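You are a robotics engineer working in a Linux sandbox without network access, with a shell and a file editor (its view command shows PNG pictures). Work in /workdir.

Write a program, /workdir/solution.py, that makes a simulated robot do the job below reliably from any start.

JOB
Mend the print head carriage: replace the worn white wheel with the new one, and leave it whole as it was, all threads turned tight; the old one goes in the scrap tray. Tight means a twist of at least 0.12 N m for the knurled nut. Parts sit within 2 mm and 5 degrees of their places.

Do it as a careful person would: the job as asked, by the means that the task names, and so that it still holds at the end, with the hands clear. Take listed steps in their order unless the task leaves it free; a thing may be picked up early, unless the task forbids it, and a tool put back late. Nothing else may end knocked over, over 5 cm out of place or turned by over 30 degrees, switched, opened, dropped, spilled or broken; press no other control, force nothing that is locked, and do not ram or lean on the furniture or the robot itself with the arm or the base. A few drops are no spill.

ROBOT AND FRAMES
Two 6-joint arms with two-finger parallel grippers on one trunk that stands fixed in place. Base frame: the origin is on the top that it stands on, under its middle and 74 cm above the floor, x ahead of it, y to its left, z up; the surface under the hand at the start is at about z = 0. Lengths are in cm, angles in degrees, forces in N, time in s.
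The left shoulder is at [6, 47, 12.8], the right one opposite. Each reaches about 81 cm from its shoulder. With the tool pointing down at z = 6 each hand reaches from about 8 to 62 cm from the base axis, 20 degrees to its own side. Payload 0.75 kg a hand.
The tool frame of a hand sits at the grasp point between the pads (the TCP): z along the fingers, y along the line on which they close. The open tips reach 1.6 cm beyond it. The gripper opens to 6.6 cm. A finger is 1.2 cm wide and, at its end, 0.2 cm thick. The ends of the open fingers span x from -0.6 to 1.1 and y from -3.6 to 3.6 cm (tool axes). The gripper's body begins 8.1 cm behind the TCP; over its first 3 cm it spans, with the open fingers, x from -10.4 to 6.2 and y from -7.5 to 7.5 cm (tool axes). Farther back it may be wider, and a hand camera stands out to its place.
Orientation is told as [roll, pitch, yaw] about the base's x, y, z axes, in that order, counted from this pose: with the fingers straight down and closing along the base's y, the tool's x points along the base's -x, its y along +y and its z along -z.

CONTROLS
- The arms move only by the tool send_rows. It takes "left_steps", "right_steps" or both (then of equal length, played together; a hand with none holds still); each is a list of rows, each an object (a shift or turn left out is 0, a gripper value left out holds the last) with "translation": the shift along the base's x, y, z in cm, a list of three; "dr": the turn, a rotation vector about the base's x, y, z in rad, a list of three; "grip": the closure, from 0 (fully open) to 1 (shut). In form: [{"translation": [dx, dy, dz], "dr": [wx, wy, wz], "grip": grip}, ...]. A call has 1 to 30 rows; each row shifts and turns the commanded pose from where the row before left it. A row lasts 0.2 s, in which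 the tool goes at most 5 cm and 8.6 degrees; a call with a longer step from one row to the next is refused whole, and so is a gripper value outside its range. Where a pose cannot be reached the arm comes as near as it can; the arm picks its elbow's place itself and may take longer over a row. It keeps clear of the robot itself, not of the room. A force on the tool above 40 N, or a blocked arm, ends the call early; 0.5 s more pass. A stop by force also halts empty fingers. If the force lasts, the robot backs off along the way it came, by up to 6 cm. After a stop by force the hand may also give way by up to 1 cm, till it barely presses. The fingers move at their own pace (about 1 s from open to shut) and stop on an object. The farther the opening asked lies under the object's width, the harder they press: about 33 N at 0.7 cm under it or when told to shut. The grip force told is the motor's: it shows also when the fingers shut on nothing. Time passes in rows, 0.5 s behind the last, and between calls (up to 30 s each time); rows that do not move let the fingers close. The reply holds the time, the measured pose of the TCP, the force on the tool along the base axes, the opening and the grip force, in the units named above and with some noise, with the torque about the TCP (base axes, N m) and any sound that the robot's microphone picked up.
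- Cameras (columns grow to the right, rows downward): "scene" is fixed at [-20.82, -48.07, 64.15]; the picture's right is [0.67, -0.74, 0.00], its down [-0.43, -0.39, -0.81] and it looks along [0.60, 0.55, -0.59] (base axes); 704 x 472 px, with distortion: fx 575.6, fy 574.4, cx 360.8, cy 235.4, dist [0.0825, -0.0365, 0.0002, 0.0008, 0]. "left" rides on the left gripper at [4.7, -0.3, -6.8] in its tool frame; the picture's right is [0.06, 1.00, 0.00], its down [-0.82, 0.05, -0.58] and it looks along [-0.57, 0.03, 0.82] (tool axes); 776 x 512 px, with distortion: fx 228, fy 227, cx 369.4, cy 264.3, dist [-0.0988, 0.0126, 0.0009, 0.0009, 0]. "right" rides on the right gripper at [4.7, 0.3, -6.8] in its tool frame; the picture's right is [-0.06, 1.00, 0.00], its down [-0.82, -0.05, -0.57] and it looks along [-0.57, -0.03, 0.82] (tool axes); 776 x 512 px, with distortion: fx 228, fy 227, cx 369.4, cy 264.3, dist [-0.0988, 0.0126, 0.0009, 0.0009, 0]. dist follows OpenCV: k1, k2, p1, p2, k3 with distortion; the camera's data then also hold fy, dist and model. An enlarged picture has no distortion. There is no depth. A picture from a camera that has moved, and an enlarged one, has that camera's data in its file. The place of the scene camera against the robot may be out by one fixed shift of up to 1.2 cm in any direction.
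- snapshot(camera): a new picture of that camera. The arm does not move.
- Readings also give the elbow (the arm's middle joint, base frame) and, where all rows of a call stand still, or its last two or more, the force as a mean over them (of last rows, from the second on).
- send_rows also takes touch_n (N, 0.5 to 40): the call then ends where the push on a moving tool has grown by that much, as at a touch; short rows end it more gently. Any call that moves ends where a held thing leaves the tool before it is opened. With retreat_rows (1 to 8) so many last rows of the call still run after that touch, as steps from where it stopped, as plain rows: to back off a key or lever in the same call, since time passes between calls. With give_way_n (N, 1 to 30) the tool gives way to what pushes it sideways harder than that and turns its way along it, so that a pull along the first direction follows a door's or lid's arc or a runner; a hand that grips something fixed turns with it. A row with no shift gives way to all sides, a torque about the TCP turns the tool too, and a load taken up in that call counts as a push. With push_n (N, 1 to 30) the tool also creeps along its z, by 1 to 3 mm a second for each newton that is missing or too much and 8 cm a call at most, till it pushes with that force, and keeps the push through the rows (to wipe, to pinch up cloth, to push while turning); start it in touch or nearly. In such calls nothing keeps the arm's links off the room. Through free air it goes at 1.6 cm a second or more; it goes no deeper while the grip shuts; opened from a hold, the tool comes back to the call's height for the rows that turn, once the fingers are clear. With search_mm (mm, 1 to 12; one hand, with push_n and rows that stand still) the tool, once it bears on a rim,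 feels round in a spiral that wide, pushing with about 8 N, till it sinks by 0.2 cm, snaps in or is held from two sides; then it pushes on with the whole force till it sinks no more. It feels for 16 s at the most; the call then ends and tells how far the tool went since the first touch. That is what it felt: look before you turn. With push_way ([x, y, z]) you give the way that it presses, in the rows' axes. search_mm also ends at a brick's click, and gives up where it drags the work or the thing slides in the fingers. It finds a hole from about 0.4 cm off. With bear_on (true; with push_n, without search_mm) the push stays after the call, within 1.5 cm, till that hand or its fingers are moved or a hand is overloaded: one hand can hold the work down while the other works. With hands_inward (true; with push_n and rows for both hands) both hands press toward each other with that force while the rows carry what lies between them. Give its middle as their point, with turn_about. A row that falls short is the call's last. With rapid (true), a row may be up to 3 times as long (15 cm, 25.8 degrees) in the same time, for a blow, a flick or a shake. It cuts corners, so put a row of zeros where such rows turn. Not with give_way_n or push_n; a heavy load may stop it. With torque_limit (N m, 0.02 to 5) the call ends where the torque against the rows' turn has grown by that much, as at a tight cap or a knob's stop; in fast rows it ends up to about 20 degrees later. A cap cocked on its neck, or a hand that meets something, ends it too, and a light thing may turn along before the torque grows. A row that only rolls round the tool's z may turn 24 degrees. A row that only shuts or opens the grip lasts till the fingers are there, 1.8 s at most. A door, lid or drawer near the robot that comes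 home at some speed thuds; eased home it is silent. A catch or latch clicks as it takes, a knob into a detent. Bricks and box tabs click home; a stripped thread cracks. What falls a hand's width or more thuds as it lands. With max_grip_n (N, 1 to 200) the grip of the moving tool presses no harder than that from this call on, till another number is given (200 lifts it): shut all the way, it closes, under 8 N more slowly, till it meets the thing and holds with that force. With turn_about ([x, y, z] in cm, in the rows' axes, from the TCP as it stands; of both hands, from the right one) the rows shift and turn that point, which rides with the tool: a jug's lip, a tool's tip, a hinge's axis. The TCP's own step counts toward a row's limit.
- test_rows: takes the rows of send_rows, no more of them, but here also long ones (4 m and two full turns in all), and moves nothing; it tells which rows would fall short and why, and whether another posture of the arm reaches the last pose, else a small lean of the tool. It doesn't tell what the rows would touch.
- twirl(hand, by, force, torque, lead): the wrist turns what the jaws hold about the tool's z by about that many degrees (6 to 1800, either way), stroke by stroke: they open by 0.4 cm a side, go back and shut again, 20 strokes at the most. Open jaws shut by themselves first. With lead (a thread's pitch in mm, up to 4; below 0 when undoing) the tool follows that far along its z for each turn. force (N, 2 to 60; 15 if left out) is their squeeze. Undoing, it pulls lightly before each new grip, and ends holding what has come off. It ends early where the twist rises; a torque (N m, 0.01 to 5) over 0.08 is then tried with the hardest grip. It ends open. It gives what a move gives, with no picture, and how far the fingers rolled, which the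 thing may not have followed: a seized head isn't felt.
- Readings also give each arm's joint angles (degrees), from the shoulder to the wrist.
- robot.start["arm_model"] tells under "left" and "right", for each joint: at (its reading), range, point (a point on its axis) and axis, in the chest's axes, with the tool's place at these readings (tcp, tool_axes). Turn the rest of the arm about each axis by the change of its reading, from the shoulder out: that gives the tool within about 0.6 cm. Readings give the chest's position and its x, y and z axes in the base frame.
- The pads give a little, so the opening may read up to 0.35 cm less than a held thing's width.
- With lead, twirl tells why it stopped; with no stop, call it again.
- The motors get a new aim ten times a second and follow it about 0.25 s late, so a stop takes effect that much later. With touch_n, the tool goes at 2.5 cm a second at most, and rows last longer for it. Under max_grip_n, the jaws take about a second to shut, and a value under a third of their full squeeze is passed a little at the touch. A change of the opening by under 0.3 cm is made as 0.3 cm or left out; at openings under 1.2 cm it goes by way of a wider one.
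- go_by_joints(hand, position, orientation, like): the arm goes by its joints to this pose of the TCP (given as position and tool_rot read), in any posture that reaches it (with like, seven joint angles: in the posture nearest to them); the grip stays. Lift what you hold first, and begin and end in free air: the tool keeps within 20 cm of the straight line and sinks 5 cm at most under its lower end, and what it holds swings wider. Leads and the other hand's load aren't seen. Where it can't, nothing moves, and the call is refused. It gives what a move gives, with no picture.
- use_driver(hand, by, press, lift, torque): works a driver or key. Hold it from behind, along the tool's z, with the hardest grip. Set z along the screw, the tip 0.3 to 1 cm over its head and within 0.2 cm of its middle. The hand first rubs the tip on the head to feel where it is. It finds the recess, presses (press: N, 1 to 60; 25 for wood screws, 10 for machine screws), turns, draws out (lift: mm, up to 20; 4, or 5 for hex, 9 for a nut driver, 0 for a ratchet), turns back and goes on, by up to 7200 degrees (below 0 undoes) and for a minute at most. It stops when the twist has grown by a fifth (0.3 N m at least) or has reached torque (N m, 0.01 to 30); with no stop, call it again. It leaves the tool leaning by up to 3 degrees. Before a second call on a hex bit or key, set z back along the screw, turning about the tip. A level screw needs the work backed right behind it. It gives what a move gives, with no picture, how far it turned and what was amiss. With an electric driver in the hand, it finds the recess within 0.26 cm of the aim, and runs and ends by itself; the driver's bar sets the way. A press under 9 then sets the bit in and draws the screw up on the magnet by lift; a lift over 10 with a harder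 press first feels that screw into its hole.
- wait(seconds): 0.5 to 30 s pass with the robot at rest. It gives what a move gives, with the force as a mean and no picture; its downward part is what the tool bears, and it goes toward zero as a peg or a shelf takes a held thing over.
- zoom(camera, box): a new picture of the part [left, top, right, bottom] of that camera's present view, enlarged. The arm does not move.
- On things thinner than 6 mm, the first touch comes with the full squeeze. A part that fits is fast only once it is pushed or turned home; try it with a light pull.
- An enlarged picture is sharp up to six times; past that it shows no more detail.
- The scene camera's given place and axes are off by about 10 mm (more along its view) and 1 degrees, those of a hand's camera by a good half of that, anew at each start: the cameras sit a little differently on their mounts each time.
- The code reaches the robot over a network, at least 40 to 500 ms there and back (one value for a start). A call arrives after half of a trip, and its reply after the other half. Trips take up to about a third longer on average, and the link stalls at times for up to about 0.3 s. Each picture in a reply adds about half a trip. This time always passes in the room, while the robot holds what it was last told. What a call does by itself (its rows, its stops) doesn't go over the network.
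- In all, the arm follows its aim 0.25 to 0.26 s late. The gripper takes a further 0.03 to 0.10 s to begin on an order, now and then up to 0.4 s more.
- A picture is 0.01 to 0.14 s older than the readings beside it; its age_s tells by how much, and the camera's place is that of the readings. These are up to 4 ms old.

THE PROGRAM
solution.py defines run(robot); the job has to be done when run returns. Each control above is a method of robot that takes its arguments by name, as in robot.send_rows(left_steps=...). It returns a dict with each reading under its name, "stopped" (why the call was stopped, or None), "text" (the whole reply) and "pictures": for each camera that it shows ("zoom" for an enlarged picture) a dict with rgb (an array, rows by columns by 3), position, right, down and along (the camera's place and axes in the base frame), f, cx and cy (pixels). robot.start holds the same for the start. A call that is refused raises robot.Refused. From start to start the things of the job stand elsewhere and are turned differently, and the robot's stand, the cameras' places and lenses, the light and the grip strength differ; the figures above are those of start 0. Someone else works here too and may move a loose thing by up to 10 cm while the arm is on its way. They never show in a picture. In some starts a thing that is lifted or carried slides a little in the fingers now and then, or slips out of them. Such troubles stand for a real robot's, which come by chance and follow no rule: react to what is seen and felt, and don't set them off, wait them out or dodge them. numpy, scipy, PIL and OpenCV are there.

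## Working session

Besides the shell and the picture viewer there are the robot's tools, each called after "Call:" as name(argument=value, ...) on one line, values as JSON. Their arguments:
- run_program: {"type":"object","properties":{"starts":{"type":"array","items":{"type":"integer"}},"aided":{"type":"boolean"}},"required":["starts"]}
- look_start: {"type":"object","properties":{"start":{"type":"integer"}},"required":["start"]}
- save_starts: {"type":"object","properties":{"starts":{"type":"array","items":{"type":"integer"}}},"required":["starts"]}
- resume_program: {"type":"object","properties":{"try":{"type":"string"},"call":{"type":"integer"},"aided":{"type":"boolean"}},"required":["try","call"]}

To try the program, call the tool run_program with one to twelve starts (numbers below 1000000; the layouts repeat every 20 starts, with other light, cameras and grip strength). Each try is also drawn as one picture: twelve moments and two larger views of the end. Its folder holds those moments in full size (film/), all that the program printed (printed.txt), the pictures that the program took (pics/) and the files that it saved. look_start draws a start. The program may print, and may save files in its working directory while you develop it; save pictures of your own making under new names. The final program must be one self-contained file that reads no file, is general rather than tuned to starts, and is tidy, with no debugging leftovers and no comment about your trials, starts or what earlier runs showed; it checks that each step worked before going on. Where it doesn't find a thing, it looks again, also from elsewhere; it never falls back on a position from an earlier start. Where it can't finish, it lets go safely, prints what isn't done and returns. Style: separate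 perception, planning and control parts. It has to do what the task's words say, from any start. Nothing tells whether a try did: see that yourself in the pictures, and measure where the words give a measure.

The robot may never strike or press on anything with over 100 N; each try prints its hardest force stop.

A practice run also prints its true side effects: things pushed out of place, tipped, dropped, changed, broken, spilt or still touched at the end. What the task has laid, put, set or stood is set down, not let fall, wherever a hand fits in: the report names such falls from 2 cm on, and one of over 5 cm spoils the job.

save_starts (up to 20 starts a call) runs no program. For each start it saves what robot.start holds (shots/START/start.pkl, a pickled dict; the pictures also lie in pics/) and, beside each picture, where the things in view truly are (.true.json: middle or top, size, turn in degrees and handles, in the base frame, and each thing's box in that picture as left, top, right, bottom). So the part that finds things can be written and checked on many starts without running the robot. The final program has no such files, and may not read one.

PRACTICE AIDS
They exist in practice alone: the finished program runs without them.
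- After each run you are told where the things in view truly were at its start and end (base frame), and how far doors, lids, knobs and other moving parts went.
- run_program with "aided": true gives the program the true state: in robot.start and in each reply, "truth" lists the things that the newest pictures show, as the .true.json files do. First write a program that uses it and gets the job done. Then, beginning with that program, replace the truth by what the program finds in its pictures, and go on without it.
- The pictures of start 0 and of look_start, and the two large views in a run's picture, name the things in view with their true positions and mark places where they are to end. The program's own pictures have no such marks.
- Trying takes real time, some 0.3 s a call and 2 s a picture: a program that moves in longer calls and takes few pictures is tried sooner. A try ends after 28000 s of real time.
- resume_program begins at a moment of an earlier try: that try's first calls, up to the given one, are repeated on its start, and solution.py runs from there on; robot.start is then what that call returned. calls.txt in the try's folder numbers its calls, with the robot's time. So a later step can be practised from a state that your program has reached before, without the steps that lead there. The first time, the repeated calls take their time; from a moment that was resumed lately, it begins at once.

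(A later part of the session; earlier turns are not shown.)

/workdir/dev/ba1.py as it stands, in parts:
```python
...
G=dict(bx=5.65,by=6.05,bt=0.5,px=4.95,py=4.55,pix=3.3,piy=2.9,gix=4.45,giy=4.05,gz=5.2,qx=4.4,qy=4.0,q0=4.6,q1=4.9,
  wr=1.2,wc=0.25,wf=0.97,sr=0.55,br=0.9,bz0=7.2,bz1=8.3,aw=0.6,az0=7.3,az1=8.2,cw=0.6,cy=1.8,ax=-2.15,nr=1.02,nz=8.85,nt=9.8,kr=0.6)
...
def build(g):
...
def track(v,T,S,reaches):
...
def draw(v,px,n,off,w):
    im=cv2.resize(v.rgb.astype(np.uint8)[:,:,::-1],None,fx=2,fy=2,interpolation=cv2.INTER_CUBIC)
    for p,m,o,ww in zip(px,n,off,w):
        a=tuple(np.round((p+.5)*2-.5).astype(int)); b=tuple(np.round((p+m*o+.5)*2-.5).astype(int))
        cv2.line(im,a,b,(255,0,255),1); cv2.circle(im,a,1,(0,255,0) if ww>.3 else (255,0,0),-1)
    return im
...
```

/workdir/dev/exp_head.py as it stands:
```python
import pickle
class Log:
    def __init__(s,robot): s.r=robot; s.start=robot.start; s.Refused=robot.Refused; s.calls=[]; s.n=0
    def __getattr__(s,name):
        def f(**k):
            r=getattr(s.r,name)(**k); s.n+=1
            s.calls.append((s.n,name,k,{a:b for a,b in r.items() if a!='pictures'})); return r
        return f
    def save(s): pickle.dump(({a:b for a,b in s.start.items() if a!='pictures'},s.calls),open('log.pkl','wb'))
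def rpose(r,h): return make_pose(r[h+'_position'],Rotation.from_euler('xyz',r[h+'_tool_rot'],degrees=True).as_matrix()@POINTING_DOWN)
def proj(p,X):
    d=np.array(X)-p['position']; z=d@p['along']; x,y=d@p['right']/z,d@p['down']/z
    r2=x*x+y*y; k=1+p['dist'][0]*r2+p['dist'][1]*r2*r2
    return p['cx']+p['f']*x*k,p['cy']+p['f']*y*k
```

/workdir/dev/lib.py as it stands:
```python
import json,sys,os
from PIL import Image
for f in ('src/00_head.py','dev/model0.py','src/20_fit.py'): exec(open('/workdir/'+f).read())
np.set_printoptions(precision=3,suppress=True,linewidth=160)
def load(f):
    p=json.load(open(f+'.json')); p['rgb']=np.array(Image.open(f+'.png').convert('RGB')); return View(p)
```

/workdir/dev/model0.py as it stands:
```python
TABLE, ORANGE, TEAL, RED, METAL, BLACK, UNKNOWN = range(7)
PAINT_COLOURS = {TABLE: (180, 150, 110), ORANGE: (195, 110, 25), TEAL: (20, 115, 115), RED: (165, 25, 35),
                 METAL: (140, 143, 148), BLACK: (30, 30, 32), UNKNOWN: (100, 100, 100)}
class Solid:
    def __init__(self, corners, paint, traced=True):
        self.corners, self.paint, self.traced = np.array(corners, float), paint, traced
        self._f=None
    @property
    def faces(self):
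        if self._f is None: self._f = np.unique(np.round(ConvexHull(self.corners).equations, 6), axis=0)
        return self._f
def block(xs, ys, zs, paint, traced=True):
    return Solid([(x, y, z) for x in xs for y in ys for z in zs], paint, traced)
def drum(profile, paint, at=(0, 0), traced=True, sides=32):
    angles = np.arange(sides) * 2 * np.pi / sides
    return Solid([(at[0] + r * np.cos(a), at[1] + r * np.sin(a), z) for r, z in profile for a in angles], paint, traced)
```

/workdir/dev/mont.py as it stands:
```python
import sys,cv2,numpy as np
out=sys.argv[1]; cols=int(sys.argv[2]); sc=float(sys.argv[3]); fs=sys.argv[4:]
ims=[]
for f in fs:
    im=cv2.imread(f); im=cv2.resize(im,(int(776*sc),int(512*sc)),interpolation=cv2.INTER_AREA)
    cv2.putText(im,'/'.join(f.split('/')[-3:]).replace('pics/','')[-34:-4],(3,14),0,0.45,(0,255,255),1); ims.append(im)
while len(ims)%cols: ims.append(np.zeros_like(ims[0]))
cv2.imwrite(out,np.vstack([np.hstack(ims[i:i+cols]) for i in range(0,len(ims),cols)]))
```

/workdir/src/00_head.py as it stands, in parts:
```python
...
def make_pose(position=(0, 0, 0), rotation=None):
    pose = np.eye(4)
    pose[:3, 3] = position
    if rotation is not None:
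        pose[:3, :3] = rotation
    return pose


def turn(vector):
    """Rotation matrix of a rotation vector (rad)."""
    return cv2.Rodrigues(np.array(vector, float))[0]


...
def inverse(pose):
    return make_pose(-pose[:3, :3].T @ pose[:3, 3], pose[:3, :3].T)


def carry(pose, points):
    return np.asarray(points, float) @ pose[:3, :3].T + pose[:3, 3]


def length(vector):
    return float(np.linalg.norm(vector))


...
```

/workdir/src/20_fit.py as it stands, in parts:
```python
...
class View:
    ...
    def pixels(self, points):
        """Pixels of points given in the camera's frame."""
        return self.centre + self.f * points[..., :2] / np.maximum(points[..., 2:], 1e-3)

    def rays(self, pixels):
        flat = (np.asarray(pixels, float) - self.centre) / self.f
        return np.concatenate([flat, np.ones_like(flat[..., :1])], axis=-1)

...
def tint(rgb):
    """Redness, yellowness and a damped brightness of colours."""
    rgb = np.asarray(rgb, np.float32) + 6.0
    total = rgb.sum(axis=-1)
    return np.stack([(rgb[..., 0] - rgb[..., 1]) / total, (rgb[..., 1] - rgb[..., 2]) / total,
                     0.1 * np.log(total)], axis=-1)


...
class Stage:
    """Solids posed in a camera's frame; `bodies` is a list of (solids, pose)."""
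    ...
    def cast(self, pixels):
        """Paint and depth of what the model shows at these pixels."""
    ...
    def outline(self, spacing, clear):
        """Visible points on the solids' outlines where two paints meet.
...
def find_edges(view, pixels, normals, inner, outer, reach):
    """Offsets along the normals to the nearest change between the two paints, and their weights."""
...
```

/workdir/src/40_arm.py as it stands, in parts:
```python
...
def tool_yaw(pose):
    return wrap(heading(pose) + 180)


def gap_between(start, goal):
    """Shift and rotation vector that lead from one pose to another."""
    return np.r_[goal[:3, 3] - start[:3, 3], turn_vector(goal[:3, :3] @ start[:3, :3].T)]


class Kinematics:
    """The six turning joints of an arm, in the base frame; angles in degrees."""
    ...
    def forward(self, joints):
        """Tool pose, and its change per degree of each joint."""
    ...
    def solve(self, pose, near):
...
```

Call:
run_program(starts=[1,5,9], aided=true)

```text
start 1: the program ran to its end; ended at 136 s after 104 calls; force stops 0; side effects: none; picture: runs/004_start1/film.png
truly, at the start (base frame, cm): wheel middle [12.6, -15.8, 0.5], turned 82.0 degrees; wheel middle [27.0, 2.6, 6.0], turned -90.0 degrees; wheel middle [27.0, -2.6, 6.0], turned -90.0 degrees; wheel brace middle [24.0, 0.0, 7.4], turned -90.0 degrees; knurled nut middle [21.0, 0.0, 9.1], turned -90.0 degrees; knurled nut middle [27.0, 2.6, 9.1], turned -90.0 degrees; knurled nut middle [27.0, -2.6, 9.1], turned -90.0 degrees; worn white wheel middle [21.0, 0.0, 6.0], turned -90.0 degrees; scrap top [31.0, 11.8, 0.4], turned 10.0 degrees; scrap tray middle [31.0, 11.8, 1.1], turned 10.0 degrees; spare print head middle [24.0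, 0.0, 5.3], turned -90.0 degrees; carriage leaflet middle [53.0, -9.3, 13.3], turned -89.0 degrees; motor pinion middle [29.0, -37.0, 0.7], turned -90.0 degrees; double gear middle [21.0, -36.0, 1.2], turned -90.0 degrees; belt pulley middle [36.5, -37.5, 0.7], turned -90.0 degrees; output gear middle [30.0, -45.0, 2.0], turned -90.0 degrees
truly, at the end (base frame, cm): wheel middle [12.6, -15.8, 0.5], turned 82.0 degrees; wheel middle [27.0, 2.6, 6.0], turned -90.0 degrees; wheel middle [27.0, -2.6, 6.0], turned -90.0 degrees; wheel brace middle [24.0, 0.0, 7.4], turned -90.0 degrees; knurled nut middle [21.0, 0.0, 9.1], turned -90.0 degrees; knurled nut middle [27.0, 2.6, 9.1], turned -90.0 degrees; knurled nut middle [27.0, -2.6, 9.1], turned -90.0 degrees; worn white wheel middle [21.0, 0.0, 6.0], turned -90.0 degrees; scrap top [31.0, 11.8, 0.4], turned 10.0 degrees; motor pinion middle [29.0, -37.0, 0.7], turned -90.0 degrees; double gear middle [21.0, -36.0, 1.2], turned -90.0 degrees; belt pulley middle [36.5, -37.5, 0.7], turned -90.0 degrees; output gear middle [30.0, -45.0, 2.0], turned -90.0 degrees; double gear middle [21.0, -45.0, 1.2], turned -90.0 degrees; ball bearing middle [38.0, -45.5, 0.5], turned -90.0 degrees; scrap tray middle [31.0, 11.8, 1.1], turned 10.0 degrees

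start 5: the program ran to its end; ended at 115 s after 104 calls; force stops 0; side effects: none; picture: runs/004_start5/film.png
truly, at the start (base frame, cm): wheel middle [32.5, -9.0, 0.5], turned -155.0 degrees; wheel middle [27.0, 2.6, 6.0], turned -90.0 degrees; wheel middle [27.0, -2.6, 6.0], turned -90.0 degrees; wheel brace middle [24.0, 0.0, 7.4], turned -90.0 degrees; knurled nut middle [21.0, 0.0, 9.1], turned -90.0 degrees; knurled nut middle [27.0, 2.6, 9.1], turned -90.0 degrees; knurled nut middle [27.0, -2.6, 9.1], turned -90.0 degrees; worn white wheel middle [21.0, 0.0, 6.0], turned -90.0 degrees; scrap top [25.4, 12.3, 0.4], turned 172.0 degrees; scrap tray middle [25.4, 12.3, 1.1], turned 172.0 degrees; carriage leaflet middle [52.0, 4.7, 13.3], turned -81.0 degrees; spare print head middle [24.0, 0.0, 5.3], turned -90.0 degrees; motor pinion middle [29.0, -37.0, 0.7], turned -90.0 degrees; belt pulley middle [36.5, -37.5, 0.7], turned -90.0 degrees; double gear middle [21.0, -36.0, 1.2], turned -90.0 degrees; output gear middle [30.0, -45.0, 2.0], turned -90.0 degrees
truly, at the end (base frame, cm): wheel middle [32.5, -9.0, 0.5], turned -155.0 degrees; wheel middle [27.0, 2.6, 6.0], turned -90.0 degrees; wheel middle [27.0, -2.6, 6.0], turned -90.0 degrees; wheel brace middle [24.0, 0.0, 7.4], turned -90.0 degrees; knurled nut middle [21.0, 0.0, 9.1], turned -90.0 degrees; knurled nut middle [27.0, 2.6, 9.1], turned -90.0 degrees; knurled nut middle [27.0, -2.6, 9.1], turned -90.0 degrees; worn white wheel middle [21.0, 0.0, 6.0], turned -90.0 degrees; scrap top [25.4, 12.3, 0.4], turned 172.0 degrees; motor pinion middle [29.0, -37.0, 0.7], turned -90.0 degrees; double gear middle [21.0, -36.0, 1.2], turned -90.0 degrees; belt pulley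 middle [36.5, -37.5, 0.7], turned -90.0 degrees; output gear middle [30.0, -45.0, 2.0], turned -90.0 degrees; double gear middle [21.0, -45.0, 1.2], turned -90.0 degrees; scrap tray middle [25.4, 12.3, 1.1], turned 172.0 degrees; ball bearing middle [38.0, -45.5, 0.5], turned -90.0 degrees

start 9: the program ran to its end; ended at 133 s after 104 calls; force stops 0; side effects: none; picture: runs/004_start9/film.png
truly, at the start (base frame, cm): wheel middle [21.3, -15.1, 0.5], turned 164.0 degrees; wheel middle [27.0, 2.6, 6.0], turned -90.0 degrees; wheel middle [27.0, -2.6, 6.0], turned -90.0 degrees; wheel brace middle [24.0, 0.0, 7.4], turned -90.0 degrees; knurled nut middle [21.0, 0.0, 9.1], turned -90.0 degrees; knurled nut middle [27.0, 2.6, 9.1], turned -90.0 degrees; knurled nut middle [27.0, -2.6, 9.1], turned -90.0 degrees; worn white wheel middle [21.0, 0.0, 6.0], turned -90.0 degrees; scrap top [26.4, 12.4, 0.4], turned 173.0 degrees; spare print head middle [24.0, 0.0, 5.3], turned -90.0 degrees; scrap tray middle [26.4, 12.4, 1.1], turned 173.0 degrees; carriage leaflet middle [52.8, -0.9, 13.3], turned -93.0 degrees; motor pinion middle [29.0, -37.0, 0.7], turned -90.0 degrees; belt pulley middle [36.5, -37.5, 0.7], turned -90.0 degrees; double gear middle [21.0, -36.0, 1.2], turned -90.0 degrees; output gear middle [30.0, -45.0, 2.0], turned -90.0 degrees
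truly, at the end (base frame, cm): wheel middle [21.3, -15.1, 0.5], turned 164.0 degrees; wheel middle [27.0, 2.6, 6.0], turned -90.0 degrees; wheel middle [27.0, -2.6, 6.0], turned -90.0 degrees; wheel brace middle [24.0, 0.0, 7.4], turned -90.0 degrees; knurled nut middle [21.0, 0.0, 9.1], turned -90.0 degrees; knurled nut middle [27.0, 2.6, 9.1], turned -90.0 degrees; knurled nut middle [27.0, -2.6, 9.1], turned -90.0 degrees; worn white wheel middle [21.0, 0.0, 6.0], turned -90.0 degrees; scrap top [26.4, 12.4, 0.4], turned 173.0 degrees; motor pinion middle [29.0, -37.0, 0.7], turned -90.0 degrees; double gear middle [21.0, -36.0, 1.2], turned -90.0 degrees; belt pulley middle [36.5, -37.5, 0.7], turned -90.0 degrees; output gear middle [30.0, -45.0, 2.0], turned -90.0 degrees; double gear middle [21.0, -45.0, 1.2], turned -90.0 degrees; scrap tray middle [26.4, 12.4, 1.1], turned 173.0 degrees; ball bearing middle [38.0, -45.5, 0.5], turned -90.0 degrees
```

```bash
cd /workdir; cat > dev/an1.py <<'E'
src=open('dev/ba1.py').read().split("if __name__")[0]; exec(src); exec(open('src/40_arm.py').read()); exec(open('dev/exp_head.py').read())
G.update(bx=5.797,by=6.192,bt=0.434,px=5.009,py=4.602,pix=3.448,piy=3.030,gix=4.477,giy=4.072,gz=5.023,qx=4.353,qy=3.943,q0=4.392,q1=4.758,wr=1.199,wc=0.236,wf=0.943,sr=0.513,br=0.906,bz0=7.363,bz1=8.378,aw=0.787,az0=7.417,az1=8.353,cw=0.787,cy=1.978,ax=-2.383,nr=1.026,nz=8.950,nt=9.798,kr=0.575)
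S=build(G)
def classes(rgb):
    t=tint(rgb); return np.stack([(t[...,1]>.17)&(t[...,0]>.15),t[...,0]<-.12,(t[...,0]>.3)&(t[...,1]<.08)],-1).astype(np.float32)
def coarse(v,T):
    k=6; gx,gy=np.meshgrid(np.arange(0,v.size[0],k),np.arange(0,v.size[1],k))
    p=Stage(v,[(S,T)]).cast(np.c_[gx.ravel(),gy.ravel()].astype(float))[0].reshape(gx.shape)
    M=np.stack([p==ORANGE,p==TEAL,p==RED],-1).astype(np.float32)*[1,2,1]
    O=np.pad(classes(v.rgb[::k,::k])-.2,((20,20),(20,20),(0,0)))
    r=cv2.matchTemplate(O.astype(np.float32),M.astype(np.float32),cv2.TM_CCORR); dx,dy=(np.array(cv2.minMaxLoc(r)[3])-20)*k
    c=carry(T,[0,0,5]); c2=v.rays(v.pixels(c)+[dx,dy]); ax=np.cross(c/length(c),c2/length(c2))
    return make_pose(rotation=turn(ax))@T
out={}
for s in (1,5,9):
    D=f'runs/004_start{s}/'; st,calls=pickle.load(open(D+'log.pkl','rb')); last=None; E={}
    for n,name,k,r in calls:
        if name=='send_rows': last=r; continue
        h=k['camera']; v=load(D+f'pics/{n:03d}_zoom')
        Tt=rpose(last,h)
        if abs(Tt[1,3])>15: out.setdefault((s,h,'f'),[]).append((n,last[h+'_grip_width'])); continue
        e=E.get(h,np.zeros(6))
        C=make_pose(v.read[:3,3]+e[:3]-[24,0,0],turn(e[3:])@v.read[:3,:3])
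        T=coarse(v,inverse(C)); T,stg,px,nn,off,w=track(v,T,S,[25,20,12,8,5,3]); C=make_pose([24,0,0])@inverse(T)
        E[h]=gap_between(v.read,C); out.setdefault((s,h),[]).append((v.read,C,Tt,np.array(last[h+'_joint angles']),last[h+'_ft_force']))
        if s==1: print(s,h,n,round(tool_yaw(Tt)),np.mean((abs(off)<1)&(w>.3)).round(2),E[h][:3].round(2),np.degrees(E[h][3:]).round(2),Tt[:3,3])
pickle.dump(out,open('dev/an1.pkl','wb')); print({k:v for k,v in out.items() if len(k)==3})
E
time python3 dev/an1.py
```

```text
Traceback (most recent call last):
  File "/workdir/dev/an1.py", line 19, in <module>
    h=k['camera']; v=load(D+f'pics/{n:03d}_zoom')
                     ~~~~^^^^^^^^^^^^^^^^^^^^^^^^
  File "<string>", line 6, in load
FileNotFoundError: [Errno 2] No such file or directory: 'runs/004_start1/pics/004_zoom.json'

real	0m0.843s
user	0m0.841s
sys	0m0.121s
```

```bash
cd /workdir; ls runs/004_start1/pics | grep png | tr '\n' ' '; head -8 runs/004_start1/calls.txt; cat runs/004_start1/printed.txt | head
```

```text
000_left.png 000_right.png 000_scene.png 005_zoom.png 007_zoom.png 010_zoom.png 012_zoom.png 015_zoom.png 017_zoom.png 020_zoom.png 022_zoom.png 025_zoom.png 027_zoom.png 029_zoom.png 031_zoom.png 034_zoom.png 036_zoom.png 038_zoom.png 041_zoom.png 043_zoom.png 045_zoom.png 047_zoom.png 053_zoom.png 055_zoom.png 058_zoom.png 060_zoom.png 068_zoom.png 070_zoom.png 073_zoom.png 075_zoom.png 078_zoom.png 080_zoom.png 083_zoom.png 085_zoom.png 088_zoom.png 090_zoom.png 092_zoom.png 094_zoom.png 097_zoom.png 099_zoom.png 101_zoom.png 103_zoom.png 106_zoom.png 108_zoom.png 110_zoom.png 115_zoom.png 117_zoom.png 120_zoom.png 122_zoom.png 1 2.6 s send_rows
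2 5.0 s send_rows
3 7.8 s send_rows
4 8.1 s zoom
5 11.0 s send_rows
6 11.3 s zoom
7 14.3 s send_rows
8 14.6 s zoom
```

```bash
cd /workdir; sed -i "s|last=None; E={}|last=None; E={}; import glob; fs=iter(sorted(glob.glob(D+'pics/*_zoom.png')))|; s|v=load(D+f'pics/{n:03d}_zoom')|n=next(fs)[:-4]; v=load(n)|; s|print(s,h,n,|print(h[0],|" dev/an1.py; time python3 dev/an1.py
```

```text
r 69 0.83 [ 0.57 -1.79  0.86] [-1.69  4.6  -2.16] [23.17 -1.43 12.88]
r 0 0.79 [ 0.26 -1.18  0.88] [-1.8   4.24 -2.26] [23.09 -1.22 12.67]
r -70 0.8 [ 0.72 -0.77  0.44] [-2.07  4.25 -2.27] [23.09 -1.37 12.92]
r -1 0.78 [ 0.3  -1.17  0.87] [-1.82  4.23 -2.31] [22.94 -1.06 12.31]
r 70 0.8 [ 0.58 -1.77  0.88] [-1.71  4.55 -2.11] [22.77 -1.29 12.5 ]
r 140 0.8 [ 1.14 -1.76  0.36] [-1.79  4.62 -2.13] [22.81 -1.29 12.93]
r -151 0.82 [ 1.28 -1.13  0.05] [-2.13  4.44 -2.15] [23.15 -1.36 12.9 ]
r 140 0.8 [ 1.16 -1.74  0.38] [-1.77  4.59 -2.11] [22.83 -0.96 12.88]
r 70 0.79 [ 0.59 -1.79  0.88] [-1.66  4.56 -2.19] [22.82 -1.1  11.96]
r 70 0.79 [ 0.56 -1.78  0.85] [-1.67  4.6  -2.17] [23.23 -1.29 12.01]
r 70 0.82 [ 0.56 -1.8   0.86] [-1.65  4.64 -2.13] [23.78 -1.35 12.41]
r 70 0.81 [ 0.58 -1.81  0.88] [-1.64  4.62 -2.14] [23.61 -1.22 12.38]
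r 70 0.8 [ 0.58 -1.8   0.88] [-1.68  4.56 -2.21] [22.75 -1.18 12.06]
r 70 0.79 [ 0.57 -1.78  0.9 ] [-1.67  4.56 -2.19] [22.71 -1.24 12.04]
r 70 0.81 [ 0.57 -1.83  0.87] [-1.67  4.58 -2.07] [23.   -0.57 12.86]
r 70 0.77 [ 0.55 -1.79  0.88] [-1.67  4.53 -2.23] [22.64 -1.77 11.96]
r 70 0.81 [ 0.53 -1.78  0.85] [-1.69  4.55 -2.11] [22.8  -1.34 12.77]
r 70 0.81 [ 0.61 -1.79  0.87] [-1.71  4.61 -1.98] [22.85 -1.27 14.04]
r 70 0.81 [ 0.55 -1.79  0.84] [-1.68  4.58 -2.05] [22.94 -1.05 13.3 ]
l -69 0.84 [-0.28 -0.12  0.47] [ 0.18 -1.11  1.7 ] [22.99  1.42 13.05]
l -139 0.88 [-0.06  0.18  0.59] [ 0.31 -0.77  1.76] [22.99  1.41 12.91]
l 151 0.87 [0.29 0.02 0.55] [ 0.82 -0.89  1.79] [23.08  1.38 12.97]
l -140 0.88 [-0.06  0.19  0.59] [ 0.33 -0.81  1.76] [22.75  1.13 12.84]
l -70 0.83 [-0.3  -0.14  0.49] [ 0.16 -1.13  1.69] [22.83  1.06 12.21]
l 0 0.83 [-0.09 -0.45  0.38] [ 0.47 -1.42  1.65] [23.15  1.24 12.24]
l 70 0.8 [ 0.27 -0.41  0.44] [ 0.8  -1.29  1.72] [23.07  1.42 12.88]
l 0 0.87 [-0.09 -0.49  0.38] [ 0.43 -1.42  1.69] [22.83  1.07 12.28]
l -70 0.83 [-0.3  -0.13  0.47] [ 0.16 -1.11  1.69] [22.78  1.23 12.32]
l -70 0.8 [-0.31 -0.12  0.45] [ 0.15 -1.14  1.68] [23.17  1.38 12.43]
l -70 0.81 [-0.29 -0.11  0.48] [ 0.17 -1.08  1.72] [23.69  1.34 12.88]
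l -70 0.81 [-0.28 -0.13  0.49] [ 0.18 -1.09  1.69] [23.48  1.2  12.91]
l -70 0.85 [-0.3  -0.13  0.48] [ 0.14 -1.14  1.69] [22.67  1.14 12.36]
l -70 0.83 [-0.31 -0.14  0.47] [ 0.17 -1.1   1.69] [22.74  1.22 12.38]
l -70 0.78 [-0.28 -0.11  0.46] [ 0.16 -1.13  1.66] [22.86  1.86 12.18]
l -70 0.84 [-0.28 -0.13  0.47] [ 0.14 -1.06  1.68] [23.15  0.74 12.84]
l -70 0.81 [-0.3  -0.12  0.48] [ 0.14 -1.12  1.67] [23.01  1.13 12.  ]
l -70 0.84 [-0.29 -0.11  0.49] [ 0.18 -1.13  1.74] [22.92  1.28 13.23]
l -70 0.82 [-0.29 -0.12  0.47] [ 0.16 -1.11  1.69] [23.04  1.04 12.46]
{(1, 'right', 'f'): [('runs/004_start1/pics/053_zoom', 6.6), ('runs/004_start1/pics/055_zoom', 4.0), ('runs/004_start1/pics/058_zoom', 2.3), ('runs/004_start1/pics/060_zoom', 0.99)], (1, 'left', 'f'): [('runs/004_start1/pics/115_zoom', 6.6), ('runs/004_start1/pics/117_zoom', 4.0), ('runs/004_start1/pics/120_zoom', 2.3), ('runs/004_start1/pics/122_zoom', 0.99)], (5, 'right', 'f'): [('runs/004_start5/pics/052_zoom', 6.61), ('runs/004_start5/pics/054_zoom', 3.99), ('runs/004_start5/pics/056_zoom', 2.32), ('runs/004_start5/pics/059_zoom', 0.99)], (5, 'left', 'f'): [('runs/004_start5/pics/114_zoom', 6.61), ('runs/004_start5/pics/116_zoom', 3.99), ('runs/004_start5/pics/118_zoom', 2.32), ('runs/004_start5/pics/121_zoom', 0.99)], (9, 'right', 'f'): [('runs/004_start9/pics/052_zoom', 6.6), ('runs/004_start9/pics/055_zoom', 4.0), ('runs/004_start9/pics/057_zoom', 2.29), ('runs/004_start9/pics/059_zoom', 1.0)], (9, 'left', 'f'): [('runs/004_start9/pics/115_zoom', 6.6), ('runs/004_start9/pics/117_zoom', 4.0), ('runs/004_start9/pics/119_zoom', 2.29), ('runs/004_start9/pics/121_zoom', 1.0)]}
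real	0m20.667s
user	0m20.650s
sys	0m0.156s
```

```bash
cd /workdir; cat > dev/an2.py <<'E'
exec(open('dev/lib.py').read()); exec(open('src/40_arm.py').read()); exec(open('dev/exp_head.py').read())
from scipy.optimize import least_squares
out=pickle.load(open('dev/an1.pkl','rb')); HE={}
for key,L in out.items():
    if len(key)==3: continue
    s,h=key; st,_=pickle.load(open(f'runs/004_start{s}/log.pkl','rb')); K=Kinematics(st,h)
    Ms=[inverse(T)@R for R,C,T,q,f in L]; M=make_pose(np.mean([m[:3,3] for m in Ms],0),Rotation.from_matrix([m[:3,:3] for m in Ms]).mean().as_matrix())
    Q=[K.solve(R@inverse(M),q[K.JOINTS]) for R,C,T,q,f in L]
    def he(x): return make_pose(M[:3,3]+x[5:8],turn(np.radians(x[8:11]))@M[:3,:3])
    def res(x):
        r=[]
        for (R,C,T,_,f),q in zip(L,Q):
            A=make_pose(x[11:14])@K.forward(q+np.r_[x[:5],0])[0]@he(x); g=gap_between(A,C); r+=[g[:3],np.degrees(g[3:])*.3]
        return np.r_[np.concatenate(r),x[:5]*.003,x[5:8]*.03,x[8:11]*.02,x[11:]*.03]
    so=least_squares(res,np.zeros(14)); r=so.fun[:-14].reshape(-1,6)
    print(key,'dq',so.x[:5],'he',so.x[5:8],so.x[8:11],'base',so.x[11:],'\n    rms',r.std(0), 'mount sd',np.std([m[:3,3] for m in Ms],0),M[:3,3])
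    HE[key]=he(so.x)
pickle.dump(HE,open('dev/he.pkl','wb'))
E
python3 dev/an2.py; python3 dev/mont.py view/m.png 2 1 runs/004_start1/pics/0{53,58,60}_zoom.png runs/004_start9/pics/{115,119,121}_zoom.png
```

```text
(1, 'right') dq [-1.858  0.564 -1.137  3.469  3.964] he [ 0.56  -0.102 -0.183] [-0.151 -0.149  0.031] base [ 0.248 -0.578  0.181] 
    rms [0.02  0.016 0.018 0.014 0.013 0.009] mount sd [0.06  0.043 0.029] [ 4.643  0.273 -6.84 ]
(1, 'left') dq [-0.368 -0.233 -0.426 -1.163  0.76 ] he [ 0.147 -0.277  0.088] [ 0.073 -0.361 -1.476] base [-0.48  -0.439  0.142] 
    rms [0.011 0.012 0.011 0.008 0.007 0.006] mount sd [0.016 0.013 0.019] [ 4.716 -0.277 -6.813]
(5, 'right') dq [ 1.1    0.333 -0.257 -3.01  -1.001] he [-0.107  0.13  -0.327] [ 0.364 -0.065 -1.03 ] base [-0.341  0.191  0.577] 
    rms [0.01  0.016 0.014 0.008 0.009 0.004] mount sd [0.039 0.045 0.019] [ 4.701  0.335 -6.838]
(5, 'left') dq [ 0.559 -0.961  1.674 -2.544 -0.008] he [-0.831 -0.033 -0.179] [-0.153 -0.022  0.33 ] base [ 0.178 -0.763  0.122] 
    rms [0.014 0.012 0.012 0.009 0.01  0.006] mount sd [0.018 0.018 0.021] [ 4.837 -0.3   -6.734]
(9, 'right') dq [-0.509 -0.251 -0.127 -0.017 -1.381] he [ 0.544  0.155 -0.049] [ 0.029 -0.362  3.202] base [-0.838  0.252  0.477] 
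    rms [0.015 0.011 0.011 0.006 0.008 0.004] mount sd [0.05  0.049 0.019] [ 4.73   0.344 -6.83 ]
(9, 'left') dq [-0.226 -0.191  0.039 -0.651 -0.553] he [ 0.069 -0.315  0.533] [ 0.681  0.351 -1.657] base [-0.728 -0.357 -0.124] 
    rms [0.012 0.011 0.011 0.01  0.011 0.007] mount sd [0.02  0.019 0.028] [ 4.698 -0.299 -6.809]
```

View /workdir/view/m.png

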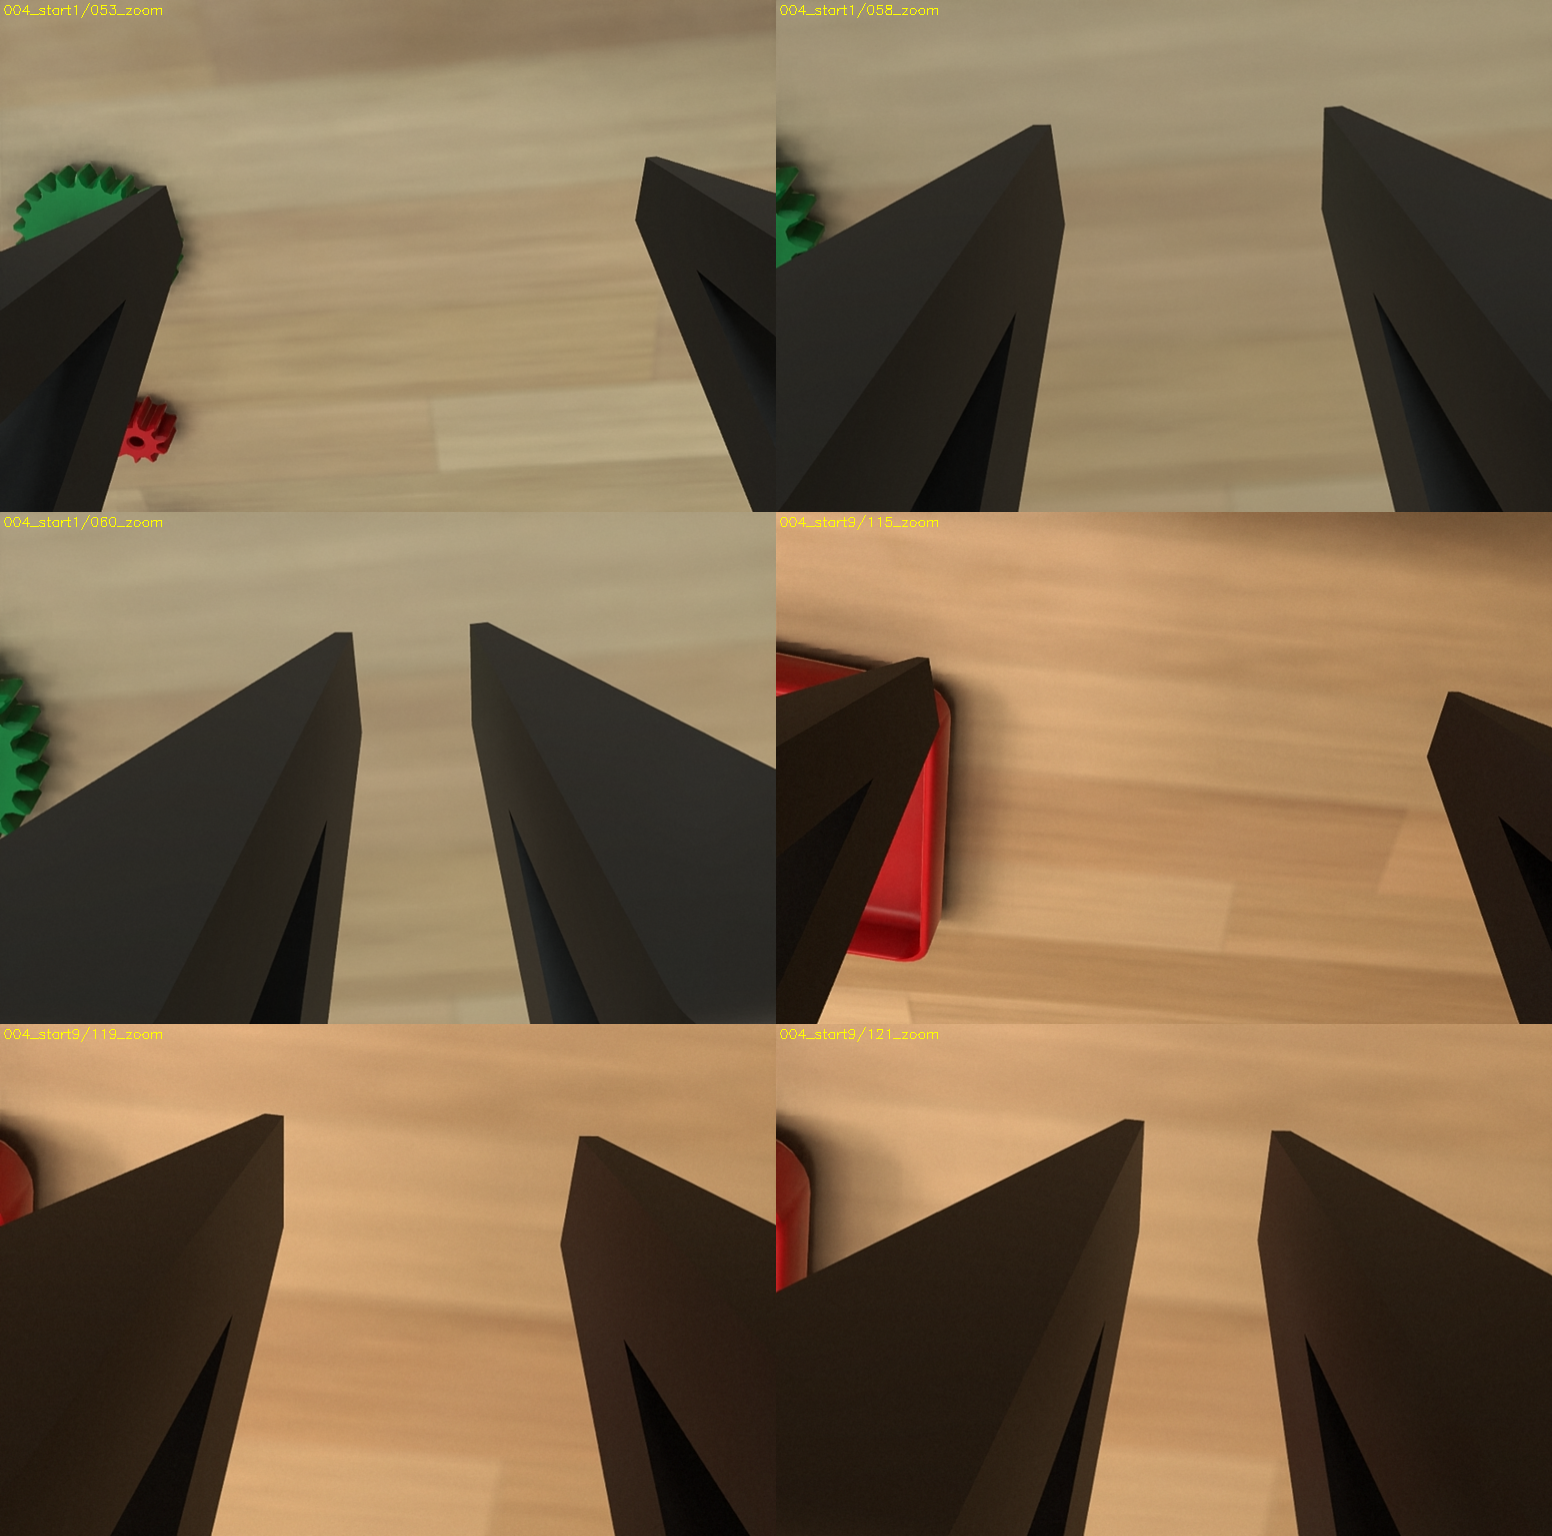

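```bash
cd /workdir; cat > dev/an3.py <<'E'
src=open('dev/ba1.py').read().split("if __name__")[0]; exec(src)
out=pickle.load(open('dev/an1.pkl','rb')); HE=pickle.load(open('dev/he.pkl','rb'))
P=dict(x0=-.5,x1=.6,t=.2,i=0.0,xb0=-.6,xb1=1.4,tb=1.6,ib=0.0,y0=0.)
def fingers(g,w):
    g=type('G',(),g)
    return [Solid([(x,g.y0+s*(w/2+y),1.6) for x in(g.x0,g.x1) for y in(g.i,g.i+g.t)]+[(x,g.y0+s*(w/2+y),-1.5) for x in(g.xb0,g.xb1) for y in(g.ib,g.ib+g.tb)],BLACK) for s in(-1,1)]
keys=list(P); x=np.array([P[k] for k in keys]); x00=x.copy(); hk=list(HE); 
V={k:[(load(n),w) for n,w in out[k+('f',)]] for k in hk}; T={k:inverse(HE[k]) for k in hk}; acc=np.zeros((len(hk),6))
for it,reach in enumerate([40,40,30,20,12,8,5,3,3]):
    rows=[];rhs=[];ws=[]
    for j,k in enumerate(hk):
        for m,(v,wd) in enumerate(V[k]):
            S=fingers(dict(zip(keys,x)),wd); ids={id(s):i for i,s in enumerate(S)}
            dS=[[(b.corners-a.corners)/.01 for a,b in zip(S,fingers(dict(zip(keys,x+.01*e)),wd))] for e in np.eye(len(keys))]
            st=Stage(v,[(S,T[k])]); b,X,n,i,o=st.outline(4,2.0); Xb=carry(inverse(T[k]),X); px=v.pixels(X); off,w=find_edges(v,px,n,i,o,reach); w*=Xb[:,2]>-1.0
            g=np.c_[n,-(n*X[:,:2]).sum(1)/X[:,2]]*v.f/X[:,2:]; gb=g@T[k][:3,:3]
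            J=np.zeros((len(X),len(keys)+6*len(hk))); J[:,len(keys)+6*j:][:,:6]=np.c_[gb,np.cross(Xb,gb)]
            for mm,(sid,a,bb,s) in enumerate(st.source):
                si=ids[int(sid)]; J[mm,:len(keys)]=[gb[mm]@(d[si][int(a)]*(1-s)+d[si][int(bb)]*s) for d in dS]
            rows.append(J);rhs.append(off);ws.append(w)
            if it==8: cv2.imwrite(f'view/f{j}{m}.png',draw(v,px,n,off,w)); print(np.mean(abs(off[w>.3])<.7).round(2),end=' ')
    J=np.vstack(rows);off=np.concatenate(rhs);w=np.concatenate(ws); d=np.zeros(J.shape[1])
    pr=np.r_[np.ones(len(keys))*30,np.tile([2e4,2e4,20,1e8,1e8,1e3],len(hk))]
    for kk in range(10):
        ww=w/(1+((off-J@d)/max(.6,reach*.5*.7**kk))**2); H=(J.T*ww)@J+np.diag(pr)
        d=np.linalg.solve(H,(J.T*ww)@off+pr*np.r_[x00-x,-acc.ravel()])
    x+=d[:len(keys)]; e=d[len(keys):].reshape(-1,6); acc+=e
    for j,k in enumerate(hk): T[k]=T[k]@make_pose(e[j,:3],turn(e[j,3:]))
print({k:round(float(a),3) for k,a in zip(keys,x)}); print(acc*[1,1,1,57.3,57.3,57.3])
for k in hk:
    st,_=pickle.load(open(f'runs/004_start{k[0]}/log.pkl','rb')); R,C,Tt,q,f=out[k][3]; g=gap_between(inverse(Tt)@R,inverse(T[k])); print(k,g[:3],np.degrees(g[3:]))
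E
python3 dev/an3.py; python3 dev/mont.py view/m.png 2 .7 view/f{00,02,50,53}.png
```

```text
0.87 0.91 0.73 0.64 0.95 0.95 0.86 0.75 0.92 0.94 0.26 0.88 0.94 0.91 0.01 0.99 1.0 0.97 0.78 0.72 0.98 0.97 0.83 0.65 {'x0': -0.17, 'x1': 0.833, 't': 0.171, 'i': -0.007, 'xb0': -1.27, 'xb1': 1.423, 'tb': 1.283, 'ib': 0.301, 'y0': 0.016}
[[-0.061 -0.005 -0.06  -0.001  0.001 -0.235]
 [ 0.012 -0.009  0.127  0.001 -0.    -1.399]
 [ 0.007  0.03   0.655 -0.    -0.001 -1.366]
 [ 0.006 -0.023  0.193  0.001 -0.     0.124]
 [ 0.039  0.033  0.498  0.     0.     3.175]
 [-0.003 -0.026  0.116 -0.     0.    -1.221]]Traceback (most recent call last):
  File "/workdir/dev/an3.py", line 31, in <module>
    st,_=pickle.load(open(f'runs/004_start{k[0]}/log.pkl','rb')); R,C,Tt,q,f=out[k][3]; g=gap_between(inverse(Tt)@R,inverse(T[k])); print(k,g[:3],np.degrees(g[3:]))
                                                                                          ^^^^^^^^^^^
NameError: name 'gap_between' is not defined
```

View /workdir/view/m.png

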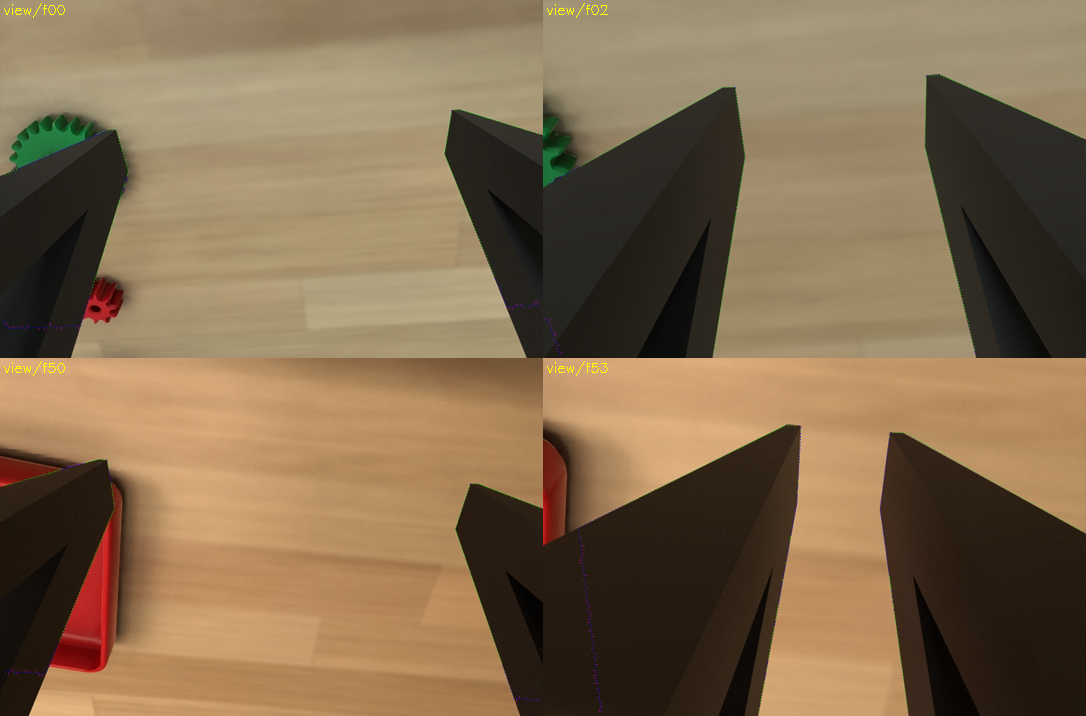

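```bash
cd /workdir; cat > dev/an4.py <<'E'
exec(open('dev/lib.py').read()); exec(open('src/40_arm.py').read()); exec(open('dev/exp_head.py').read())
for s in(1,5,9):
  st,calls=pickle.load(open(f'runs/004_start{s}/log.pkl','rb'))
  for h in('right','left'):
    K=Kinematics(st,h); cmd=rpose(st,h); L=[];Tq=[];DQ=[];prev=None
    for n,name,k,r in calls:
        if name!='send_rows' or h+'_steps' not in k: continue
        for row in k[h+'_steps']:
            cmd=make_pose(cmd[:3,3]+row.get('translation',[0,0,0]),turn(row.get('dr',[0,0,0]))@cmd[:3,:3])
        q0=np.array(r[h+'_joint angles'])[K.JOINTS]; q=K.solve(rpose(r,h),q0); qc=K.solve(cmd,q0)
        J=K.forward(q)[1]*57.3; J[:3]/=100
        L.append(qc-q); Tq.append(J.T@np.r_[r[h+'_ft_force'],r[h+'_moment']]); DQ.append(q-prev if prev is not None else q*0); prev=q
    L,Tq,DQ=map(np.array,(L,Tq,DQ)); print(s,h)
    fit=[np.polyfit(L[:,j],Tq[:,j],1) for j in range(6)]
    print('  kp',np.array([f[0] for f in fit]),'zero at',np.array([-f[1]/f[0] for f in fit]),'\n  res deg',np.array([np.std(Tq[:,j]-np.polyval(fit[j],L[:,j]))/abs(fit[j][0]) for j in range(6)]))
    for sg in(1,-1): print('  lag',sg,' '.join('%5.2f(%.2f)'%(np.mean(L[sg*DQ[:,j]>.3,j]),np.std(L[sg*DQ[:,j]>.3,j])) if (sg*DQ[:,j]>.3).any() else '-' for j in range(6)))
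print(calls[-2][3]['text'])
E
python3 dev/an4.py 2>&1 | cut -c1-200
```

```text
1 right
  kp [-0.069  0.073 -0.413 -0.052 -0.432 -0.055] zero at [ 0.141 -4.708  0.217 -0.542 -0.481  0.127] 
  res deg [ 4.553 11.036  5.815  2.68   3.502  1.348]
  lag 1  0.29(0.38) -0.33(0.65) -0.15(0.31) -0.59(0.68) -0.88(1.20)  0.41(0.48)
  lag -1  0.07(0.26) -0.58(0.59) -0.01(1.05)  0.48(0.43) -0.29(0.80)  0.05(0.44)
1 left
  kp [ 0.011 -0.004 -0.787 -0.046 -0.411 -0.049] zero at [ 4.78  60.647 -0.529 -1.289 -1.42   0.113] 
  res deg [ 24.054 158.245   3.057   3.138   3.948   1.819]
  lag 1  0.14(0.36)  0.07(0.77) -0.07(0.45) -0.59(0.58) -0.89(1.28)  0.25(0.50)
  lag -1  0.05(0.31) -0.51(0.49) -0.22(1.09)  0.57(0.43) -0.31(0.87)  0.07(0.27)
5 right
  kp [ 0.074  0.22  -1.355 -0.097 -0.188 -0.072] zero at [-0.07  -1.134 -0.125 -0.626 -1.546 -0.048] 
  res deg [3.73  3.834 1.848 1.701 9.343 1.12 ]
  lag 1  0.26(0.43) -0.16(0.70)  0.09(0.34) -0.62(0.53) -0.80(1.06)  0.33(0.54)
  lag -1  0.11(0.18) -0.52(0.62) -0.17(1.01)  0.42(0.44) -0.41(0.71) -0.05(0.22)
5 left
  kp [-0.299  0.038 -0.597 -0.063 -0.46  -0.061] zero at [ 0.051 -7.498 -0.365 -0.437 -1.466  0.101] 
  res deg [ 0.832 19.992  4.083  2.369  3.495  1.431]
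  lag 1  0.18(0.35) -0.11(0.78)  0.32(0.66) -0.64(0.61) -1.36(1.28)  0.27(0.47)
  lag -1 -0.04(0.30) -0.64(0.72)  0.15(1.03)  0.59(0.42) -0.42(0.74) -0.04(0.42)
9 right
  kp [-0.064 -0.027 -0.757 -0.115 -0.52  -0.051] zero at [ 0.929  8.455  0.132 -0.194 -0.984  0.192] 
  res deg [ 4.506 34.675  3.34   1.262  3.04   1.861]
  lag 1  0.39(0.41) -0.08(0.78)  0.26(0.43) -0.53(0.67) -1.39(1.11)  0.37(0.59)
  lag -1  0.01(0.29) -0.50(0.69)  0.14(1.02)  0.56(0.48) -0.63(0.92) -0.09(0.41)
9 left
  kp [-0.219  0.155 -0.922 -0.069 -0.336 -0.004] zero at [-0.257 -1.208 -0.873 -1.176 -1.714 -1.412] 
  res deg [ 1.451  4.657  2.62   2.774  4.898 18.803]
  lag 1  0.18(0.42)  0.32(0.83) -0.23(0.66) -0.55(0.68) -0.87(1.15)  0.10(0.55)
  lag -1 -0.09(0.19) -0.35(0.57) -0.59(1.03)  0.50(0.35) -0.18(0.75)  0.01(0.39)
time: 130.5
left_position: [16.0, 24.24, 12.38]
left_tool_rot: [0.0, -0.8, 0.3]
left_ft_force: [0.8, 1.3, -0.1]
left_mean force: [0.03, -0.03, -0.27]
left_moment: [-0.06, 0.0, -0.07]
left_grip_width: 6.55
left_grasp_force: 0.1
left_joint angles: [66.9, -17.2, 0.0, 128.4, -0.8, 68.4, 67.4]
left_elbow: [4.71, 49.9, 43.2]
right_position: [27.87, -30.23, 25.48]
right_tool_rot: [0.5, -0.3, -0.2]
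right_ft_force: [-1.2, -0.3, 1.0]
right_mean force: [-0.63, 0.2, 0.04]
right_moment: [-0.06, -0.01, -0.02]
right_grip_width: 6.6
right_grasp_force: 0.0
right_joint angles: [37.4, -16.0, 0.0, 101.8, 0.2, 93.7, 37.5]
right_elbow: [4.01, -48.5, 43.31]
left joints allow a turn about the tool's z of: [240.0, -100.0]
chest position: [-0.02, -0.01, 12.8]
chest axes: [[1.0, 0.0, 0.0], [0.0, 1.0, 0.0], [0.0, 0.0, 1.0]]
```

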